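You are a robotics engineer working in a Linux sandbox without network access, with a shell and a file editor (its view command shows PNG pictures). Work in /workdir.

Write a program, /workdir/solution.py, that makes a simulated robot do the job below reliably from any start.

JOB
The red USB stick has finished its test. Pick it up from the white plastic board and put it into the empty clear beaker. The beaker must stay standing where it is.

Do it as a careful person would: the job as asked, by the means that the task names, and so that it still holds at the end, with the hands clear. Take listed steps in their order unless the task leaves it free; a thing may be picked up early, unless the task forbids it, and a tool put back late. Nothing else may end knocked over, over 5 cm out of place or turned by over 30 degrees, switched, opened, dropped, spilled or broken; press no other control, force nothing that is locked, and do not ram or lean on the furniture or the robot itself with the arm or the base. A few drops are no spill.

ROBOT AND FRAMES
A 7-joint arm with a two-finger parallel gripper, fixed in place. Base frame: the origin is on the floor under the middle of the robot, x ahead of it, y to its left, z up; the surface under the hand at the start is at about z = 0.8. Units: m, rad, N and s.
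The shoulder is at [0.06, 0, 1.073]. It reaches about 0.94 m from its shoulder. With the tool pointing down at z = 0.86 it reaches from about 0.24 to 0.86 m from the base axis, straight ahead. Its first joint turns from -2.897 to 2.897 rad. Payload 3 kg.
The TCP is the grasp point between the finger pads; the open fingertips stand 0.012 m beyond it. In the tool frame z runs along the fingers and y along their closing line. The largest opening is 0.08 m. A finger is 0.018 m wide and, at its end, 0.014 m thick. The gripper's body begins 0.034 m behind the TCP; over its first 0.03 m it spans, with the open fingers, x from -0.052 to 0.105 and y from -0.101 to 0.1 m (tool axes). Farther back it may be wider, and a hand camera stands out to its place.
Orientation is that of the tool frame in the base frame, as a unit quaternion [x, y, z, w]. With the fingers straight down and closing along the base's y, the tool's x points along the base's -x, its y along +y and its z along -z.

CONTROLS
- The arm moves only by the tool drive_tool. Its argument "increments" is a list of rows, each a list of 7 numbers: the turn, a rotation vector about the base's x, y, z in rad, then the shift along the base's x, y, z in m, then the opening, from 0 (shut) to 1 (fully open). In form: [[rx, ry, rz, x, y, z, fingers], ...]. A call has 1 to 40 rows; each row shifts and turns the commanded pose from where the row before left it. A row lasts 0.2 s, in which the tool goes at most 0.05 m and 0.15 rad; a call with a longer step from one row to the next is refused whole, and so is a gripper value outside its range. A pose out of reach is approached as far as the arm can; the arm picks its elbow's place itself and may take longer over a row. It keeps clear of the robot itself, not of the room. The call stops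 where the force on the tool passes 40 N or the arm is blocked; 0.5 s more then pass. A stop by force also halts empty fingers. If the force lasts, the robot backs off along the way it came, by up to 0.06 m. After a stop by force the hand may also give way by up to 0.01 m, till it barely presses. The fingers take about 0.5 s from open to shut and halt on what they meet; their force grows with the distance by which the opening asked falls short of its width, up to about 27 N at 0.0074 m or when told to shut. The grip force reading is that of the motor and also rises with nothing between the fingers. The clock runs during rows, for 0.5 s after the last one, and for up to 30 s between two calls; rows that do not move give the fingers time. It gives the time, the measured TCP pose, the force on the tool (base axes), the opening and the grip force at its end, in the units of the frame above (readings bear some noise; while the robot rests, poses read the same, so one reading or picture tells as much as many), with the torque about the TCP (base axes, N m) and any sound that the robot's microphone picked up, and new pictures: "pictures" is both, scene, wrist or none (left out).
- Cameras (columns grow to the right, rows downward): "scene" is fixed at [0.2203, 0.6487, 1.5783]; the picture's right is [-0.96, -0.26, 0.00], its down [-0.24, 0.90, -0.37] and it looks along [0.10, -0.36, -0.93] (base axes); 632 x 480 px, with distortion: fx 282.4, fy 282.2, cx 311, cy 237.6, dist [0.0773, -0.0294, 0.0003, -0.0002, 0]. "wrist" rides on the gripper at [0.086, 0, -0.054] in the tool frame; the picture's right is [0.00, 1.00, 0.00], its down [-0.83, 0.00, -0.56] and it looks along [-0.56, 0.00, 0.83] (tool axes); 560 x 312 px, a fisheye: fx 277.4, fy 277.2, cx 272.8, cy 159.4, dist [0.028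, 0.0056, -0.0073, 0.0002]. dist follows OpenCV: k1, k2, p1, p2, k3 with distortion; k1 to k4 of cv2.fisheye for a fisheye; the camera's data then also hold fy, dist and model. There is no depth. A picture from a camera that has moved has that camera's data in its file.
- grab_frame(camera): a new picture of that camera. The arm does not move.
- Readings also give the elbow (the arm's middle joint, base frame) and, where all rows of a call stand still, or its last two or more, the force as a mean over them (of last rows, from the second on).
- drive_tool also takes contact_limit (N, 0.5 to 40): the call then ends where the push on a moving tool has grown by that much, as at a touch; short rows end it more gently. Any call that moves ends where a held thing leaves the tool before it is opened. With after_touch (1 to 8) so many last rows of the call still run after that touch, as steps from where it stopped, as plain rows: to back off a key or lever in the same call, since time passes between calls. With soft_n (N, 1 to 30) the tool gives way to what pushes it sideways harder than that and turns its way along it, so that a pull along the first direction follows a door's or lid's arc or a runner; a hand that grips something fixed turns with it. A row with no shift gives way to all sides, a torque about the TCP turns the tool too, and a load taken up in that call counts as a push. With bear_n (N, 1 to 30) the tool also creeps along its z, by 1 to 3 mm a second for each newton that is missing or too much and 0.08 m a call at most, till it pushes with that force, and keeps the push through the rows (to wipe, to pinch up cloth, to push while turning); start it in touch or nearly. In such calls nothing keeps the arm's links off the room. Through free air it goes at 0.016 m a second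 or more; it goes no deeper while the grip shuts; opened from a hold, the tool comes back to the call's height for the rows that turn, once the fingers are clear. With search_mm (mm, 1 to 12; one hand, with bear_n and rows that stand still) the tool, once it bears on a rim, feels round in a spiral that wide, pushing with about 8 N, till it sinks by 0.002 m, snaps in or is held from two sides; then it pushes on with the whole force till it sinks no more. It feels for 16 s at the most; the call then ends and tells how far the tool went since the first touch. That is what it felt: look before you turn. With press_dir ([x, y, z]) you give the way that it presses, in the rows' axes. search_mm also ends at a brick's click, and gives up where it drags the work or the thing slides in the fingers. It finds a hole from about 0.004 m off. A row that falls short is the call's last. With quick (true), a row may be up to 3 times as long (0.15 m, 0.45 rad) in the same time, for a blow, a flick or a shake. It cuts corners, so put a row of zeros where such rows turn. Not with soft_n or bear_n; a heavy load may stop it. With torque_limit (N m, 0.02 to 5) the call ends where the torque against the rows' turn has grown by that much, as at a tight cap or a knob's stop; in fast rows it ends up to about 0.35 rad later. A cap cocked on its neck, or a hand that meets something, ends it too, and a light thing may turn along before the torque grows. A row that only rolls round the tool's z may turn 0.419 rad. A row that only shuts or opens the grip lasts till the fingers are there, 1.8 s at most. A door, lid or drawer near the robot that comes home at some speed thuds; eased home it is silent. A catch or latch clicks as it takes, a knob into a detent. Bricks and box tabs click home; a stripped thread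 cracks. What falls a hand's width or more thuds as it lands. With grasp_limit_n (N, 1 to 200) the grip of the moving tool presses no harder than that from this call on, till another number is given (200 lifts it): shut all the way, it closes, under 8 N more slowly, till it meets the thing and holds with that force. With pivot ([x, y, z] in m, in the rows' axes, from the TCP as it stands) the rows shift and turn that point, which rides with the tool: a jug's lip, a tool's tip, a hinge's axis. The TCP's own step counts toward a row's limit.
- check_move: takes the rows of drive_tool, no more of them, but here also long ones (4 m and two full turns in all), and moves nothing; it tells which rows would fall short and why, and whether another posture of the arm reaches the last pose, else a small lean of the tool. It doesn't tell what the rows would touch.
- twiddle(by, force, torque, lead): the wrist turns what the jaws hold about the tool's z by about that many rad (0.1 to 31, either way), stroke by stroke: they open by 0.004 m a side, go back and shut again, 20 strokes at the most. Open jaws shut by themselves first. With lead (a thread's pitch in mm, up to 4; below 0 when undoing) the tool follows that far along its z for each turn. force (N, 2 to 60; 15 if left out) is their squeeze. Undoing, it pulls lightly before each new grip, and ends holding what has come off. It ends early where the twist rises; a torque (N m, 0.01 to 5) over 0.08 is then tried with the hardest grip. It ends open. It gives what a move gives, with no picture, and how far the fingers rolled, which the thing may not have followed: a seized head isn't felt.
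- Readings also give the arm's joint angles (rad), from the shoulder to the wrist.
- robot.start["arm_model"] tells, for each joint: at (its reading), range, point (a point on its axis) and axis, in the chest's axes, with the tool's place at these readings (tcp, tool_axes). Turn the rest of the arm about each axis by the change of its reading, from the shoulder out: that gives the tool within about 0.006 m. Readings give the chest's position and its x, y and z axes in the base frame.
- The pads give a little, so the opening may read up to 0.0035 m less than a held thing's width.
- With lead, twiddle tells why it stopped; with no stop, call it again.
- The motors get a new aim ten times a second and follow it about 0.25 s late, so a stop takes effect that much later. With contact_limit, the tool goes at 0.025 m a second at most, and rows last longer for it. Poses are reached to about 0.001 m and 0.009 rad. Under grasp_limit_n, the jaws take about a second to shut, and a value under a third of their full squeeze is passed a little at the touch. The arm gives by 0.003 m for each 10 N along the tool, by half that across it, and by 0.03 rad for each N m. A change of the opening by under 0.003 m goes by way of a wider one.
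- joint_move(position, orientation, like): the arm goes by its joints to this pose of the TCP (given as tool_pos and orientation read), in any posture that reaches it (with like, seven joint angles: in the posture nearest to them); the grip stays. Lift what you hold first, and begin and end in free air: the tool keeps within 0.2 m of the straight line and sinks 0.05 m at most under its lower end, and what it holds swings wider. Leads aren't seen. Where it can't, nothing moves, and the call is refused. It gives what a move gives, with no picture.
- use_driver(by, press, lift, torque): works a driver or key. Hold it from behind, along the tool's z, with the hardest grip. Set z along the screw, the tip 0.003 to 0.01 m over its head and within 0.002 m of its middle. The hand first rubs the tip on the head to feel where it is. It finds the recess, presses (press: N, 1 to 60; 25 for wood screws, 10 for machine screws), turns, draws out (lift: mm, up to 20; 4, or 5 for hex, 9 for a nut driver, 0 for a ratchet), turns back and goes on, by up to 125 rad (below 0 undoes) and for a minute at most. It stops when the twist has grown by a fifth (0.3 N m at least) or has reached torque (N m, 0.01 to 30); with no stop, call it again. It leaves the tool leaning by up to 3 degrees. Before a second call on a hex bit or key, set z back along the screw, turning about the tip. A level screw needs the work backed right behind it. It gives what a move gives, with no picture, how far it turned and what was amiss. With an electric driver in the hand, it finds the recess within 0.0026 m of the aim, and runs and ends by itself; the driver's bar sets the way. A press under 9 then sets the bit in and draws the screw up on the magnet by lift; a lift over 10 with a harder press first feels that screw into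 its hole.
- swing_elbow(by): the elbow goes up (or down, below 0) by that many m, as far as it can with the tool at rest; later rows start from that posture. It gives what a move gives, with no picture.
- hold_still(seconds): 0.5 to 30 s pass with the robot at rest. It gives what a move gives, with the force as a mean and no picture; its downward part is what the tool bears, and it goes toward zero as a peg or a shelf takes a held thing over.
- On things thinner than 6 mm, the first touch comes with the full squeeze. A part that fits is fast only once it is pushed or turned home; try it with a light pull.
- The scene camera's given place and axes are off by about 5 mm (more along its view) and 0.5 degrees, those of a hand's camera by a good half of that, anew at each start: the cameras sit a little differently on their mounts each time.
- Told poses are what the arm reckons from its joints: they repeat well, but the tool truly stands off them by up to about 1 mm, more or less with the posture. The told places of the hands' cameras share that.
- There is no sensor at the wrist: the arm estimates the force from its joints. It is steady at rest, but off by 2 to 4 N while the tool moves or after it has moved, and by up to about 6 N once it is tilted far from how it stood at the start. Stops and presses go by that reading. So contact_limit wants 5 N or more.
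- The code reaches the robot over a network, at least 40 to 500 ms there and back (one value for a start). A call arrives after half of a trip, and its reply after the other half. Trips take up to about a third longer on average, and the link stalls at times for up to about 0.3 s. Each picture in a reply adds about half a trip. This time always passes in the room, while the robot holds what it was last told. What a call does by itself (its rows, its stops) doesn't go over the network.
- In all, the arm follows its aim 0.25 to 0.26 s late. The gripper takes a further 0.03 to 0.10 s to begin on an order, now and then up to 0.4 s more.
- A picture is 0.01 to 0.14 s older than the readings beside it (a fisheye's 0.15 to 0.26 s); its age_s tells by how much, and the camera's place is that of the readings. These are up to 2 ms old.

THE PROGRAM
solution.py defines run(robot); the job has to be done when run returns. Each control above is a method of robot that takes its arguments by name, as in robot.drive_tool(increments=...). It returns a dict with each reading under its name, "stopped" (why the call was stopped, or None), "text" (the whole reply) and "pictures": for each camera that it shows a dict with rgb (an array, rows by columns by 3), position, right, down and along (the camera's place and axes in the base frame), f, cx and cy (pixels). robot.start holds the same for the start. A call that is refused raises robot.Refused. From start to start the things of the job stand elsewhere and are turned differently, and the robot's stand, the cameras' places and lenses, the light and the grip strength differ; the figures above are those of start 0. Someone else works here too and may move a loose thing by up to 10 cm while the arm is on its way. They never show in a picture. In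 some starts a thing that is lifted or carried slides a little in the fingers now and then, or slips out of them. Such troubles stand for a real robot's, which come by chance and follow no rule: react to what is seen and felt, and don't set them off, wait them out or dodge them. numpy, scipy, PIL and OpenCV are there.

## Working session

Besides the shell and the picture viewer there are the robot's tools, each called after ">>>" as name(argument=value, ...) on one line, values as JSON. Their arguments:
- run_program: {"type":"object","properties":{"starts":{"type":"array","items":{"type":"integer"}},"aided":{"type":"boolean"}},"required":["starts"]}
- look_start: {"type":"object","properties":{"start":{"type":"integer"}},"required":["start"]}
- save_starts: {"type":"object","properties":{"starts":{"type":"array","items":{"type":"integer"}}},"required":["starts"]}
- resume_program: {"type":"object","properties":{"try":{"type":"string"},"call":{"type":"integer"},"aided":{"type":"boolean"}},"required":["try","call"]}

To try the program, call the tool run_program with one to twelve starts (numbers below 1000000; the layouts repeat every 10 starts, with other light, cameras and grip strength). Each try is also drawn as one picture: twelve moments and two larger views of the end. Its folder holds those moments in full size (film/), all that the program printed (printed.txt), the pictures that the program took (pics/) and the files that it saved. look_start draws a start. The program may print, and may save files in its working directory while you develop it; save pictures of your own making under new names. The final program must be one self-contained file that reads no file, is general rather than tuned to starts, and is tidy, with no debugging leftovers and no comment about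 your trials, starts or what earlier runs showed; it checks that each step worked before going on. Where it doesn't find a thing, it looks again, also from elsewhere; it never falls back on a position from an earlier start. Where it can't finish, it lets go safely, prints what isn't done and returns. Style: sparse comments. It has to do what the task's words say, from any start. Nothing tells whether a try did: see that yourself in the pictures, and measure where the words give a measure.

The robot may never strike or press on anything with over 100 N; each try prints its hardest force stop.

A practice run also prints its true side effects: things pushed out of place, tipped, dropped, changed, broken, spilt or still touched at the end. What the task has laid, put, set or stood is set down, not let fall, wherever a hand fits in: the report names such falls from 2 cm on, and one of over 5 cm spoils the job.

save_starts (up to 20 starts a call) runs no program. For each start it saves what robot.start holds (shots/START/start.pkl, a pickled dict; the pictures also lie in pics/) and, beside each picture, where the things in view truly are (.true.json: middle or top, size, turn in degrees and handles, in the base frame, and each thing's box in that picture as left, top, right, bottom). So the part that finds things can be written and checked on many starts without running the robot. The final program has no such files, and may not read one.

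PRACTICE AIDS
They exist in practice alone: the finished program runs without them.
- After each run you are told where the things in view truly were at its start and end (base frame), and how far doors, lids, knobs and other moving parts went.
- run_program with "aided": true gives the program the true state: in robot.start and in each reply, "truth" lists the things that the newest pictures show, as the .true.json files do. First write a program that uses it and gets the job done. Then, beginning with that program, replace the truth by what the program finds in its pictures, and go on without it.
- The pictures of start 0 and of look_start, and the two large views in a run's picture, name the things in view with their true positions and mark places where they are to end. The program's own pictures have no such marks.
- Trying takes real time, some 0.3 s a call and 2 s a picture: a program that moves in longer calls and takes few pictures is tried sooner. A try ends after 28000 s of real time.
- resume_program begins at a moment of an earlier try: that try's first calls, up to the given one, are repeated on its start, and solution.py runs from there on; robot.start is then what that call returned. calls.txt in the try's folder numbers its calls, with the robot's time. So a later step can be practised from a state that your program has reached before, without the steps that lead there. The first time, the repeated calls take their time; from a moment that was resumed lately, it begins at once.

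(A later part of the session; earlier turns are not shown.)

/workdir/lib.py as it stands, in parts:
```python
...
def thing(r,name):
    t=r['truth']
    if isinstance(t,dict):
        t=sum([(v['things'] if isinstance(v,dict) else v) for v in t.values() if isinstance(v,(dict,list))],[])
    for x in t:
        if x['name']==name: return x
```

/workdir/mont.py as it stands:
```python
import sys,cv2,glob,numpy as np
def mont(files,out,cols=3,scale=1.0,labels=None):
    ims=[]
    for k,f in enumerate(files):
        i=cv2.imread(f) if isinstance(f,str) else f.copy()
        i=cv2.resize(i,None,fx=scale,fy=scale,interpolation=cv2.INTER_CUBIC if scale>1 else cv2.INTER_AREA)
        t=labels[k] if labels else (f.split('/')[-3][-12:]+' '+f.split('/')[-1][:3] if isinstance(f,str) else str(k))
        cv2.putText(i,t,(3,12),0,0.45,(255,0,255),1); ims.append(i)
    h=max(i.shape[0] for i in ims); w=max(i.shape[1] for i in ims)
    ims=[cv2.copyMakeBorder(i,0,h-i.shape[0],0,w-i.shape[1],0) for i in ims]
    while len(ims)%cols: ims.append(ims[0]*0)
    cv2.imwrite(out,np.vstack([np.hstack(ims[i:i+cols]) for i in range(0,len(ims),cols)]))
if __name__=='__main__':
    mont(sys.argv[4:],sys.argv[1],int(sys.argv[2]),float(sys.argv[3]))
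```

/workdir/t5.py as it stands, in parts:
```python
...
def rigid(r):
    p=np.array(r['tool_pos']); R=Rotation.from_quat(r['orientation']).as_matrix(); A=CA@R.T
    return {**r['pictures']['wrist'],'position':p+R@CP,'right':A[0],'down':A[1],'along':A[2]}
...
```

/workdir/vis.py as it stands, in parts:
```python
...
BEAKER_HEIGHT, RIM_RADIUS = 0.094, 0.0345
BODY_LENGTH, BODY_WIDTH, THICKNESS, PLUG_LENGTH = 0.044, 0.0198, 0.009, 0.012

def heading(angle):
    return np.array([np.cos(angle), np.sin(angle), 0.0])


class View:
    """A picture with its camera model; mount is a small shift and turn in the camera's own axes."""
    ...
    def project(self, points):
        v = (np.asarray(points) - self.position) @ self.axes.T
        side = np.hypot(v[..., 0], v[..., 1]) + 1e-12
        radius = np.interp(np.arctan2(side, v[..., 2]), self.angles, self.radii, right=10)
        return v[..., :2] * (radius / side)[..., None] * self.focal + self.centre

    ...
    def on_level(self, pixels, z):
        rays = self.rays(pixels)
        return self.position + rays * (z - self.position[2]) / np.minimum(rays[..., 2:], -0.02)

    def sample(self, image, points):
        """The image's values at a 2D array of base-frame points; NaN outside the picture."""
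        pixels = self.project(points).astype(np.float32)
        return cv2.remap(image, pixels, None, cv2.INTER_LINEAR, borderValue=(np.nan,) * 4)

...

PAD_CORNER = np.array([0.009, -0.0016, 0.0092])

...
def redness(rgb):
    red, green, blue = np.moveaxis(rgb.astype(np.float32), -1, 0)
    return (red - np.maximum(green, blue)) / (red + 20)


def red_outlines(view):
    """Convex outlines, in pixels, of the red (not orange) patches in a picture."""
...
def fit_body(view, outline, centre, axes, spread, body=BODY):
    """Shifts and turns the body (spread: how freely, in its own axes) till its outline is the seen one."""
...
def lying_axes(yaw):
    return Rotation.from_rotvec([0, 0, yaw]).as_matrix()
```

View /workdir/v/a.png

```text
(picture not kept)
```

```bash
cd /workdir; grep -n "Half the local" vis.py; python3 - <<'E'
s=open('vis.py').read()
s=s.replace("PAD_CORNER = np.array([0.009, -0.0012, 0.0098])","PAD_CORNER = np.array([0.009, -0.0016, 0.0092])")
s=s.replace("0.0445, 0.0195, 0.009","0.044, 0.0198, 0.009")
open('vis.py','w').write(s)
E
cat > t8.py <<'E'
import pickle,glob,time
from vis import *
from lib import thing
from t5 import rigid
import json
def cands(view,z=0.8175):
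    out=[]
    for o in red_outlines(view):
        flat=view.on_level(o,z)[:,:2]
        (x,y),(a,b),ang=cv2.minAreaRect((flat*1000).astype(np.float32))
        if not(22<max(a,b)<80 and 9<min(a,b)<45): continue
        yaw=np.radians(ang)+(np.pi/2 if b>a else 0)
        c,ax,rms=fit_body(view,o,np.array([x/1000,y/1000,z]),lying_axes(yaw),np.array([.05,.05,.004,1e-6,1e-6,1]))
        L=np.linalg.norm(np.diff(view.project(c+np.outer([-.022,.022],ax[:,0])),axis=0))
        # label
        u,v=np.meshgrid(np.linspace(-.004,.004,5),np.linspace(-.004,.004,5))
        red=redness(view.rgb)
        e=[np.nanmean(view.sample(red,c+np.dstack([u+s*0.013,v,0*u+.0045])@ax.T)) for s in(-1,1)]
        out.append((c,ax,rms,L,e))
    return out
if __name__=='__main__':
  items=[]
  for d in sorted(glob.glob('shots/*')):
    S=pickle.load(open(d+'/start.pkl','rb'))
    T=sum([json.load(open(f))['things'] for f in glob.glob(d+'/pics/*.true.json')],[])
    st=[t for t in T if t['name']=='usb stick']
    for cam in('scene','wrist'): items.append((d,cam,S['pictures'][cam],st[0] if st else None))
  for f in sorted(glob.glob('runs/00[457]*/log.pkl')):
    for r in pickle.load(open(f,'rb')):
        if r['tag'] in('survey','stick','cal','rim'):
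            items.append((f[5:16],r['tag'],rigid(r),thing(r,'usb stick')))
  good=[];bad=[];t0=time.time()
  for d,cam,pic,st in items:
    v=View(pic); hit=False
    if st: yaw=np.radians(st['yaw']); tc=np.array(st['centre'])+0.006*heading(yaw)
    for c,ax,rms,L,e in cands(v):
        if st and np.linalg.norm((c-tc)[:2])<0.035:
            hit=True; sgn=1 if e[1]>e[0] else -1
            dy=np.degrees(np.arctan2(np.cross(heading(yaw),ax[:,0]*sgn)[2],heading(yaw)@ax[:,0]*sgn))
            good.append((d,cam,round(L),round(rms,2),round(rms/L,3),((c-tc)*1000).round().astype(int).tolist(),round(dy),np.round(sorted(e),2).tolist()))
        else: bad.append((d,cam,round(L),round(rms,2),round(rms/L,3),c.round(3).tolist(),np.round(sorted(e),2).tolist(),st is not None))
    if st and not hit:
        p=v.project(tc); h,w=v.rgb.shape[:2]
        if 8<p[0]<w-8 and 8<p[1]<h-8: print('miss',d,cam,p.round())
  print(len(items),time.time()-t0,len(good),len(bad))
  for cam in('scene','wrist','survey','rim','stick'):
    G=[g for g in good if g[1]==cam]
    print(cam,len(G),'L',np.percentile([g[2] for g in G],[0,50,100]),'rms',np.percentile([g[3] for g in G],[50,90,100]),'err',np.percentile(np.abs([g[5] for g in G]),[50,100],axis=0).tolist(),'yaw',np.percentile(np.abs([g[6] for g in G]),[50,90,100]))
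  for g in sorted(good,key=lambda g:-g[4])[:12]: print(*g)
  print('bad')
  for g in sorted(bad,key=lambda g:g[4])[:25]: print(*g)
E
python3 t8.py
```

```text
179:        # Half the local peak as the edge keeps the thin strips beside the label.
miss shots/58 wrist [387. 252.]
miss 004_start21 rim [401. 238.]
miss 004_start21 rim [415. 271.]
miss 004_start26 rim [165. 241.]
miss 004_start26 rim [153. 270.]
miss 004_start26 stick [265.  58.]
miss 004_start28 stick [182. 127.]
204 2.0477116107940674 171 80
scene 40 L [ 8. 18. 32.] rms [0.94  2.002 2.44 ] err [[6.0, 4.0, 3.0], [15.0, 14.0, 9.0]] yaw [ 10.   46.8 180. ]
wrist 34 L [10.  16.5 34. ] rms [0.99  1.315 2.86 ] err [[3.0, 3.0, 5.0], [25.0, 8.0, 13.0]] yaw [ 10.5  21.4 161. ]
survey 12 L [17. 23. 27.] rms [1.08  1.246 1.28 ] err [[3.5, 2.0, 7.0], [10.0, 8.0, 9.0]] yaw [ 9.  13.8 18. ]
rim 36 L [13.  23.5 41. ] rms [1.115 1.4   1.82 ] err [[8.0, 5.0, 8.5], [26.0, 25.0, 19.0]] yaw [ 12.  23. 166.]
stick 31 L [33. 53. 99.] rms [0.61 1.26 2.66] err [[3.0, 2.0, 3.0], [14.0, 21.0, 12.0]] yaw [1. 5. 7.]
shots/48 wrist 10 2.86 0.3 [25, -4, -13] -110 [0.07999999821186066, 0.5]
shots/6 scene 9 1.99 0.225 [7, -7, -5] -171 [0.11999999731779099, 0.6200000047683716]
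shots/56 scene 8 1.57 0.201 [15, -14, -4] -175 [0.18000000715255737, 0.6299999952316284]
shots/19 scene 8 1.33 0.162 [6, 3, -2] -3 [0.25, 0.6899999976158142]
shots/54 scene 14 2.11 0.152 [15, 8, -6] -174 [0.41999998688697815, 0.5099999904632568]
shots/44 wrist 10 1.51 0.149 [-4, 8, -6] -17 [0.1899999976158142, 0.23999999463558197]
shots/49 scene 9 1.35 0.144 [0, -4, -3] -11 [0.2199999988079071, 0.7200000286102295]
shots/12 scene 16 2.32 0.142 [-11, -2, -8] 180 [0.4399999976158142, 0.44999998807907104]
shots/8 scene 14 1.84 0.133 [6, -4, -5] 6 [0.41999998688697815, 0.5299999713897705]
shots/2 scene 15 1.89 0.122 [-5, 5, -6] 4 [0.28999999165534973, 0.7200000286102295]
shots/44 scene 20 2.44 0.12 [7, 0, -9] 23 [0.47999998927116394, 0.6200000047683716]
shots/7 scene 18 2.21 0.12 [-10, 1, -8] 13 [0.46000000834465027, 0.5899999737739563]
bad
004_start26 stick 76 0.89 0.012 [0.653, 0.281, 0.819] [0.019999999552965164, 0.8100000023841858] True
004_start28 stick 74 0.87 0.012 [0.244, 0.634, 0.819] [0.0, 0.800000011920929] True
shots/14 scene 22 0.86 0.04 [0.342, 0.911, 0.82] [0.25, 0.25999999046325684] True
004_start29 rim 17 0.87 0.05 [0.325, 0.998, 0.824] [0.46000000834465027, 0.5199999809265137] True
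005_start39 stick 11 0.72 0.063 [0.943, 0.462, 0.814] [0.25999999046325684, 0.7099999785423279] True
shots/7 scene 20 1.55 0.076 [0.275, 0.92, 0.813] [0.6800000071525574, 0.6800000071525574] True
007_start47 cal 41 3.12 0.077 [0.409, 0.545, 0.822] [0.38999998569488525, 0.41999998688697815] True
005_start36 stick 20 1.61 0.081 [0.71, 0.077, 0.8] [0.05000000074505806, 0.6700000166893005] True
004_start21 survey 17 1.37 0.082 [-0.449, 0.902, 0.826] [0.4399999976158142, 0.5] True
shots/12 scene 22 1.85 0.083 [0.381, 0.877, 0.812] [0.6299999952316284, 0.6700000166893005] True
shots/4 scene 21 1.75 0.083 [0.349, 0.914, 0.819] [0.6399999856948853, 0.7300000190734863] True
004_start21 stick 52 4.36 0.083 [0.423, 0.521, 0.892] [0.30000001192092896, 0.36000001430511475] True
007_start47 cal 5 0.41 0.085 [-0.532, 0.929, 0.818] [0.3499999940395355, 0.5600000023841858] True
shots/42 scene 21 1.79 0.086 [0.373, 0.891, 0.816] [0.6899999976158142, 0.7099999785423279] True
shots/1 scene 22 2.02 0.092 [0.376, 0.864, 0.827] [0.14000000059604645, 0.20000000298023224] True
shots/41 scene 17 1.56 0.094 [0.381, 0.875, 0.816] [0.5699999928474426, 0.6899999976158142] True
shots/18 scene 17 1.64 0.096 [0.347, 0.991, 0.824] [0.75, 0.8100000023841858] True
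005_start39 rim 32 3.07 0.096 [0.709, 0.26, 0.764] [nan, 0.7200000286102295] True
shots/17 wrist 27 3.07 0.115 [0.225, 0.704, 0.787] [0.10999999940395355, 0.8100000023841858] True
004_start20 survey 7 0.81 0.117 [-0.506, 1.017, 0.816] [0.17000000178813934, 0.5099999904632568] True
shots/4 wrist 7 0.88 0.122 [0.381, 0.939, 0.816] [0.30000001192092896, 0.49000000953674316] True
004_start21 survey 13 1.72 0.128 [0.392, 0.933, 0.808] [0.029999999329447746, 0.6000000238418579] True
005_start27 stick 11 1.39 0.133 [0.329, 1.041, 0.809] [0.6700000166893005, nan] True
004_start20 stick 24 3.32 0.138 [0.349, 0.993, 0.843] [0.7099999785423279, 0.7400000095367432] True
shots/19 scene 6 0.85 0.151 [0.912, 0.433, 0.819] [0.6299999952316284, 0.7200000286102295] True/workdir/t8.py:18: RuntimeWarning: Mean of empty slice
  e=[np.nanmean(view.sample(red,c+np.dstack([u+s*0.013,v,0*u+.0045])@ax.T)) for s in(-1,1)]
```

```bash
cd /workdir; cat > t9.py <<'E'
import pickle,glob,json
from vis import *
from t8 import cands
from mont import mont
ims=[];labs=[]
for s in (6,56,19,54,12,8,2,44,7,14,4,42,1,18,0,3,5,9):
    S=pickle.load(open(f'shots/{s}/start.pkl','rb')); v=View(S['pictures']['scene'])
    O=red_outlines(v)
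    for c,ax,rms,L,e in cands(v):
        u=v.project(c); k=4
        im=cv2.warpAffine(v.rgb[...,::-1],np.array([[k,0,80-k*u[0]],[0,k,80-k*u[1]]]),(160,160),flags=cv2.INTER_CUBIC)
        for o in O: cv2.polylines(im,[np.rint((o-u)*k+80).astype(np.int32)],True,(0,255,0),1)
        ims.append(im); labs.append('%d %.2f'%(s,rms/L))
mont(ims,'v/a.png',9,1,labs)
E
python3 t9.py
```

```text
(no output)
```

View /workdir/v/a.png

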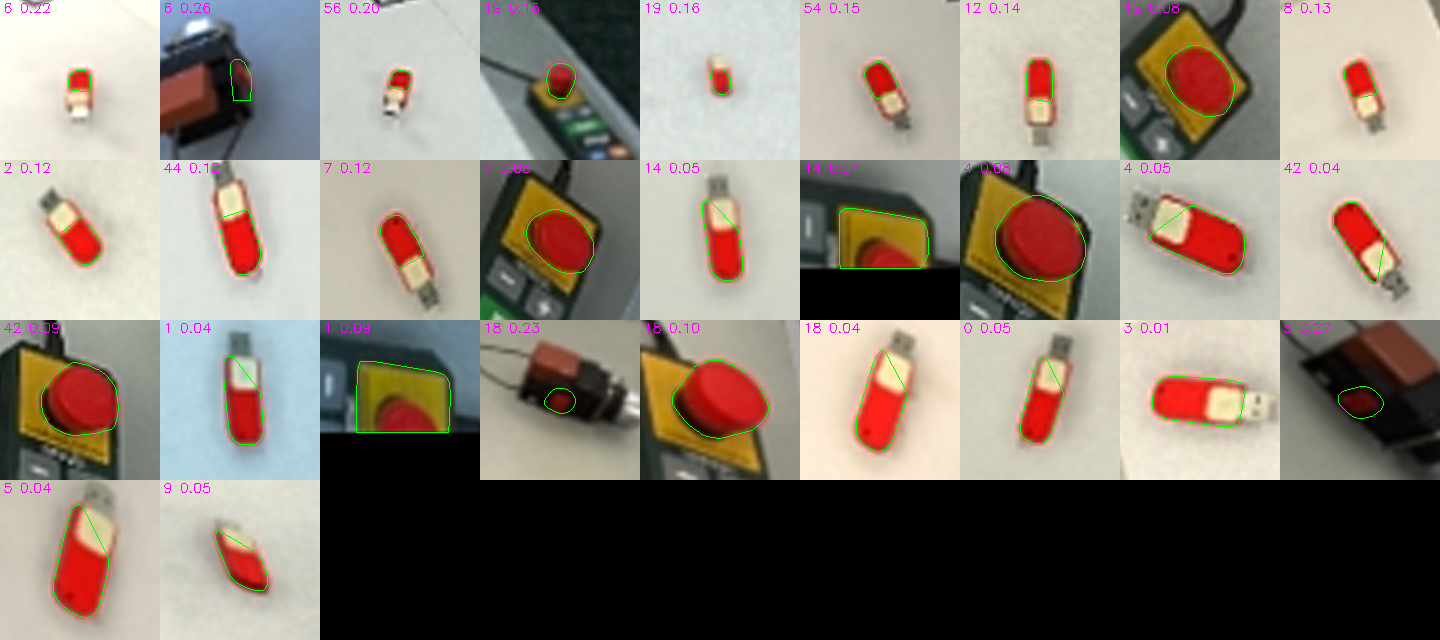

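```bash
cd /workdir; cat > t10.py <<'E'
import pickle,glob,json
from vis import *
out=[];br=[]
for d in sorted(glob.glob('shots/*'),key=lambda d:int(d[6:])):
    S=pickle.load(open(d+'/start.pkl','rb')); R=Rotation.from_quat(S['orientation']).as_matrix(); c=S['pictures']['wrist']
    out.append(np.r_[(c['position']-S['tool_pos'])@R,c['along']@R,S['chest position']])
    T=sum([json.load(open(f))['things'] for f in glob.glob(d+'/pics/*.true.json')],[])
    b=[t for t in T if t['name']=='lab beaker'][0]['centre']; s=[t for t in T if t['name']=='usb stick'][0]['centre']; p=S['tool_pos']
    if int(d[6:])<10 or int(d[6:]) in(42,44,48,58): print(d,'beaker r %.2f az %.2f stick r %.2f az %.2f tcp r %.2f az %.2f z %.2f'%(np.hypot(b[0]-.06,b[1]),np.arctan2(b[1],b[0]-.06),np.hypot(s[0]-.06,s[1]),np.arctan2(s[1],s[0]-.06),np.hypot(p[0]-.06,p[1]),np.arctan2(p[1],p[0]-.06),p[2]),b,s)
print(np.min(out,0).round(4),np.max(out,0).round(4),sep='\n')
for f in ('runs/005_start33/log.pkl','runs/004_start23/log.pkl'):
    for r in pickle.load(open(f,'rb')): print(r['tag'],np.round(r['tool_pos'],3),r['grip_width'],r['t'],end=' | ')
    print()
E
python3 t10.py; cat runs/005_start22/calls.txt | cut -c1-200 | tail -12
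```

```text
shots/0 beaker r 0.50 az 1.60 stick r 0.79 az 1.24 tcp r 0.47 az 1.80 z 1.15 [0.045, 0.496, 0.847] [0.315, 0.751, 0.817]
shots/1 beaker r 0.43 az 1.39 stick r 0.77 az 1.27 tcp r 0.41 az 1.76 z 1.18 [0.136, 0.419, 0.847] [0.289, 0.735, 0.817]
shots/2 beaker r 0.52 az 1.65 stick r 0.65 az 1.30 tcp r 0.46 az 0.67 z 1.20 [0.017, 0.519, 0.847] [0.233, 0.625, 0.817]
shots/3 beaker r 0.45 az 1.46 stick r 0.56 az 1.21 tcp r 0.51 az 1.53 z 1.12 [0.109, 0.445, 0.847] [0.254, 0.52, 0.817]
shots/4 beaker r 0.48 az 1.42 stick r 0.72 az 1.21 tcp r 0.54 az 1.99 z 1.17 [0.131, 0.479, 0.847] [0.316, 0.675, 0.817]
shots/5 beaker r 0.51 az 1.71 stick r 0.73 az 1.25 tcp r 0.55 az 1.60 z 1.19 [-0.011, 0.504, 0.847] [0.289, 0.694, 0.817]
shots/6 beaker r 0.55 az 0.99 stick r 0.65 az 0.46 tcp r 0.32 az 0.48 z 1.21 [0.363, 0.458, 0.847] [0.644, 0.287, 0.817]
shots/7 beaker r 0.51 az 1.71 stick r 0.69 az 1.33 tcp r 0.40 az 1.81 z 1.18 [-0.01, 0.502, 0.847] [0.226, 0.671, 0.817]
shots/8 beaker r 0.67 az 1.67 stick r 0.66 az 1.30 tcp r 0.36 az 0.76 z 1.16 [-0.003, 0.664, 0.847] [0.237, 0.636, 0.817]
shots/9 beaker r 0.53 az 0.90 stick r 0.66 az 0.42 tcp r 0.43 az 0.29 z 1.16 [0.389, 0.416, 0.847] [0.662, 0.266, 0.817]
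shots/42 beaker r 0.52 az 1.65 stick r 0.65 az 1.30 tcp r 0.44 az 2.11 z 1.22 [0.017, 0.519, 0.847] [0.233, 0.625, 0.817]
shots/44 beaker r 0.48 az 1.43 stick r 0.72 az 1.21 tcp r 0.43 az 2.05 z 1.22 [0.13, 0.479, 0.847] [0.316, 0.675, 0.817]
shots/48 beaker r 0.67 az 1.67 stick r 0.66 az 1.30 tcp r 0.44 az 2.22 z 1.20 [-0.003, 0.664, 0.847] [0.237, 0.636, 0.817]
shots/58 beaker r 0.67 az 1.67 stick r 0.66 az 1.30 tcp r 0.45 az 2.24 z 1.15 [-0.003, 0.664, 0.847] [0.237, 0.636, 0.817]
[ 8.4800e-02 -1.7000e-03 -5.5100e-02 -5.6380e-01 -2.2000e-03  8.2590e-01
 -3.0000e-04 -2.0000e-04  1.0728e+00]
[ 8.7600e-02  1.4000e-03 -5.4300e-02 -5.6040e-01  2.5000e-03  8.2820e-01
  2.0000e-04  2.0000e-04  1.0733e+00]
start [-0.091  0.4    1.184] 0.08 0.0 | rim [0.109 0.445 0.98 ] 0.08 3.1 | rim [0.109 0.445 0.98 ] 0.08 7.5 | rim [0.109 0.445 0.98 ] 0.08 12.0 | rim [0.109 0.445 1.   ] 0.08 16.6 | stick [0.253 0.521 0.97 ] 0.048 20.1 | stick [0.254 0.52  0.87 ] 0.048 22.3 | stick [0.316 0.556 0.87 ] 0.048 26.0 | held [0.314 0.557 0.827] 0.0187 32.5 | lifted [0.315 0.557 0.97 ] 0.0187 34.9 | carry [0.109 0.445 0.97 ] 0.0187 37.9 | over [0.109 0.445 0.924] 0.0187 39.9 | in [0.108 0.445 0.894] 0.0187 43.7 | end [0.109 0.444 1.001] 0.025 47.5 | 
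start [-0.139  0.465  1.208] 0.08 0.0 | survey [0.396 0.435 1.15 ] 0.08 3.4 | survey [0.064 0.549 1.149] 0.08 5.8 | rim [0.114 0.442 1.05 ] 0.08 8.3 | rim [0.112 0.443 0.981] 0.08 9.3 | rim [0.114 0.441 0.979] 0.08 12.6 | rim [0.113 0.442 0.98 ] 0.08 16.0 | rim [0.113 0.442 1.   ] 0.08 19.7 | rim [0.113 0.442 1.05 ] 0.08 21.7 | stick [0.227 0.445 1.017] 0.08 23.1 | stick [0.254 0.52  0.95 ] 0.044 25.0 | stick [0.254 0.52  0.87 ] 0.044 26.2 | held [0.254 0.52  0.826] 0.0186 30.5 | held [0.254 0.519 0.97 ] 0.0186 32.0 | carry [0.109 0.446 0.991] 0.0186 33.8 | carry [0.109 0.446 0.935] 0.0186 34.8 | in [0.11  0.444 0.893] 0.0186 37.7 | end [0.109 0.445 1.   ] 0.0248 39.9 | end [0.109 0.445 1.   ] 0.0248 41.5 | 
10 23.5 s drive_tool
11 25.2 s drive_tool
12 26.5 s drive_tool
13 27.9 s drive_tool
14 30.5 s drive_tool
15 31.6 s drive_tool
16 33.4 s drive_tool
17 34.7 s drive_tool
18 36.6 s drive_tool
19 37.8 s drive_tool
20 40.6 s drive_tool
21 41.8 s drive_tool
```

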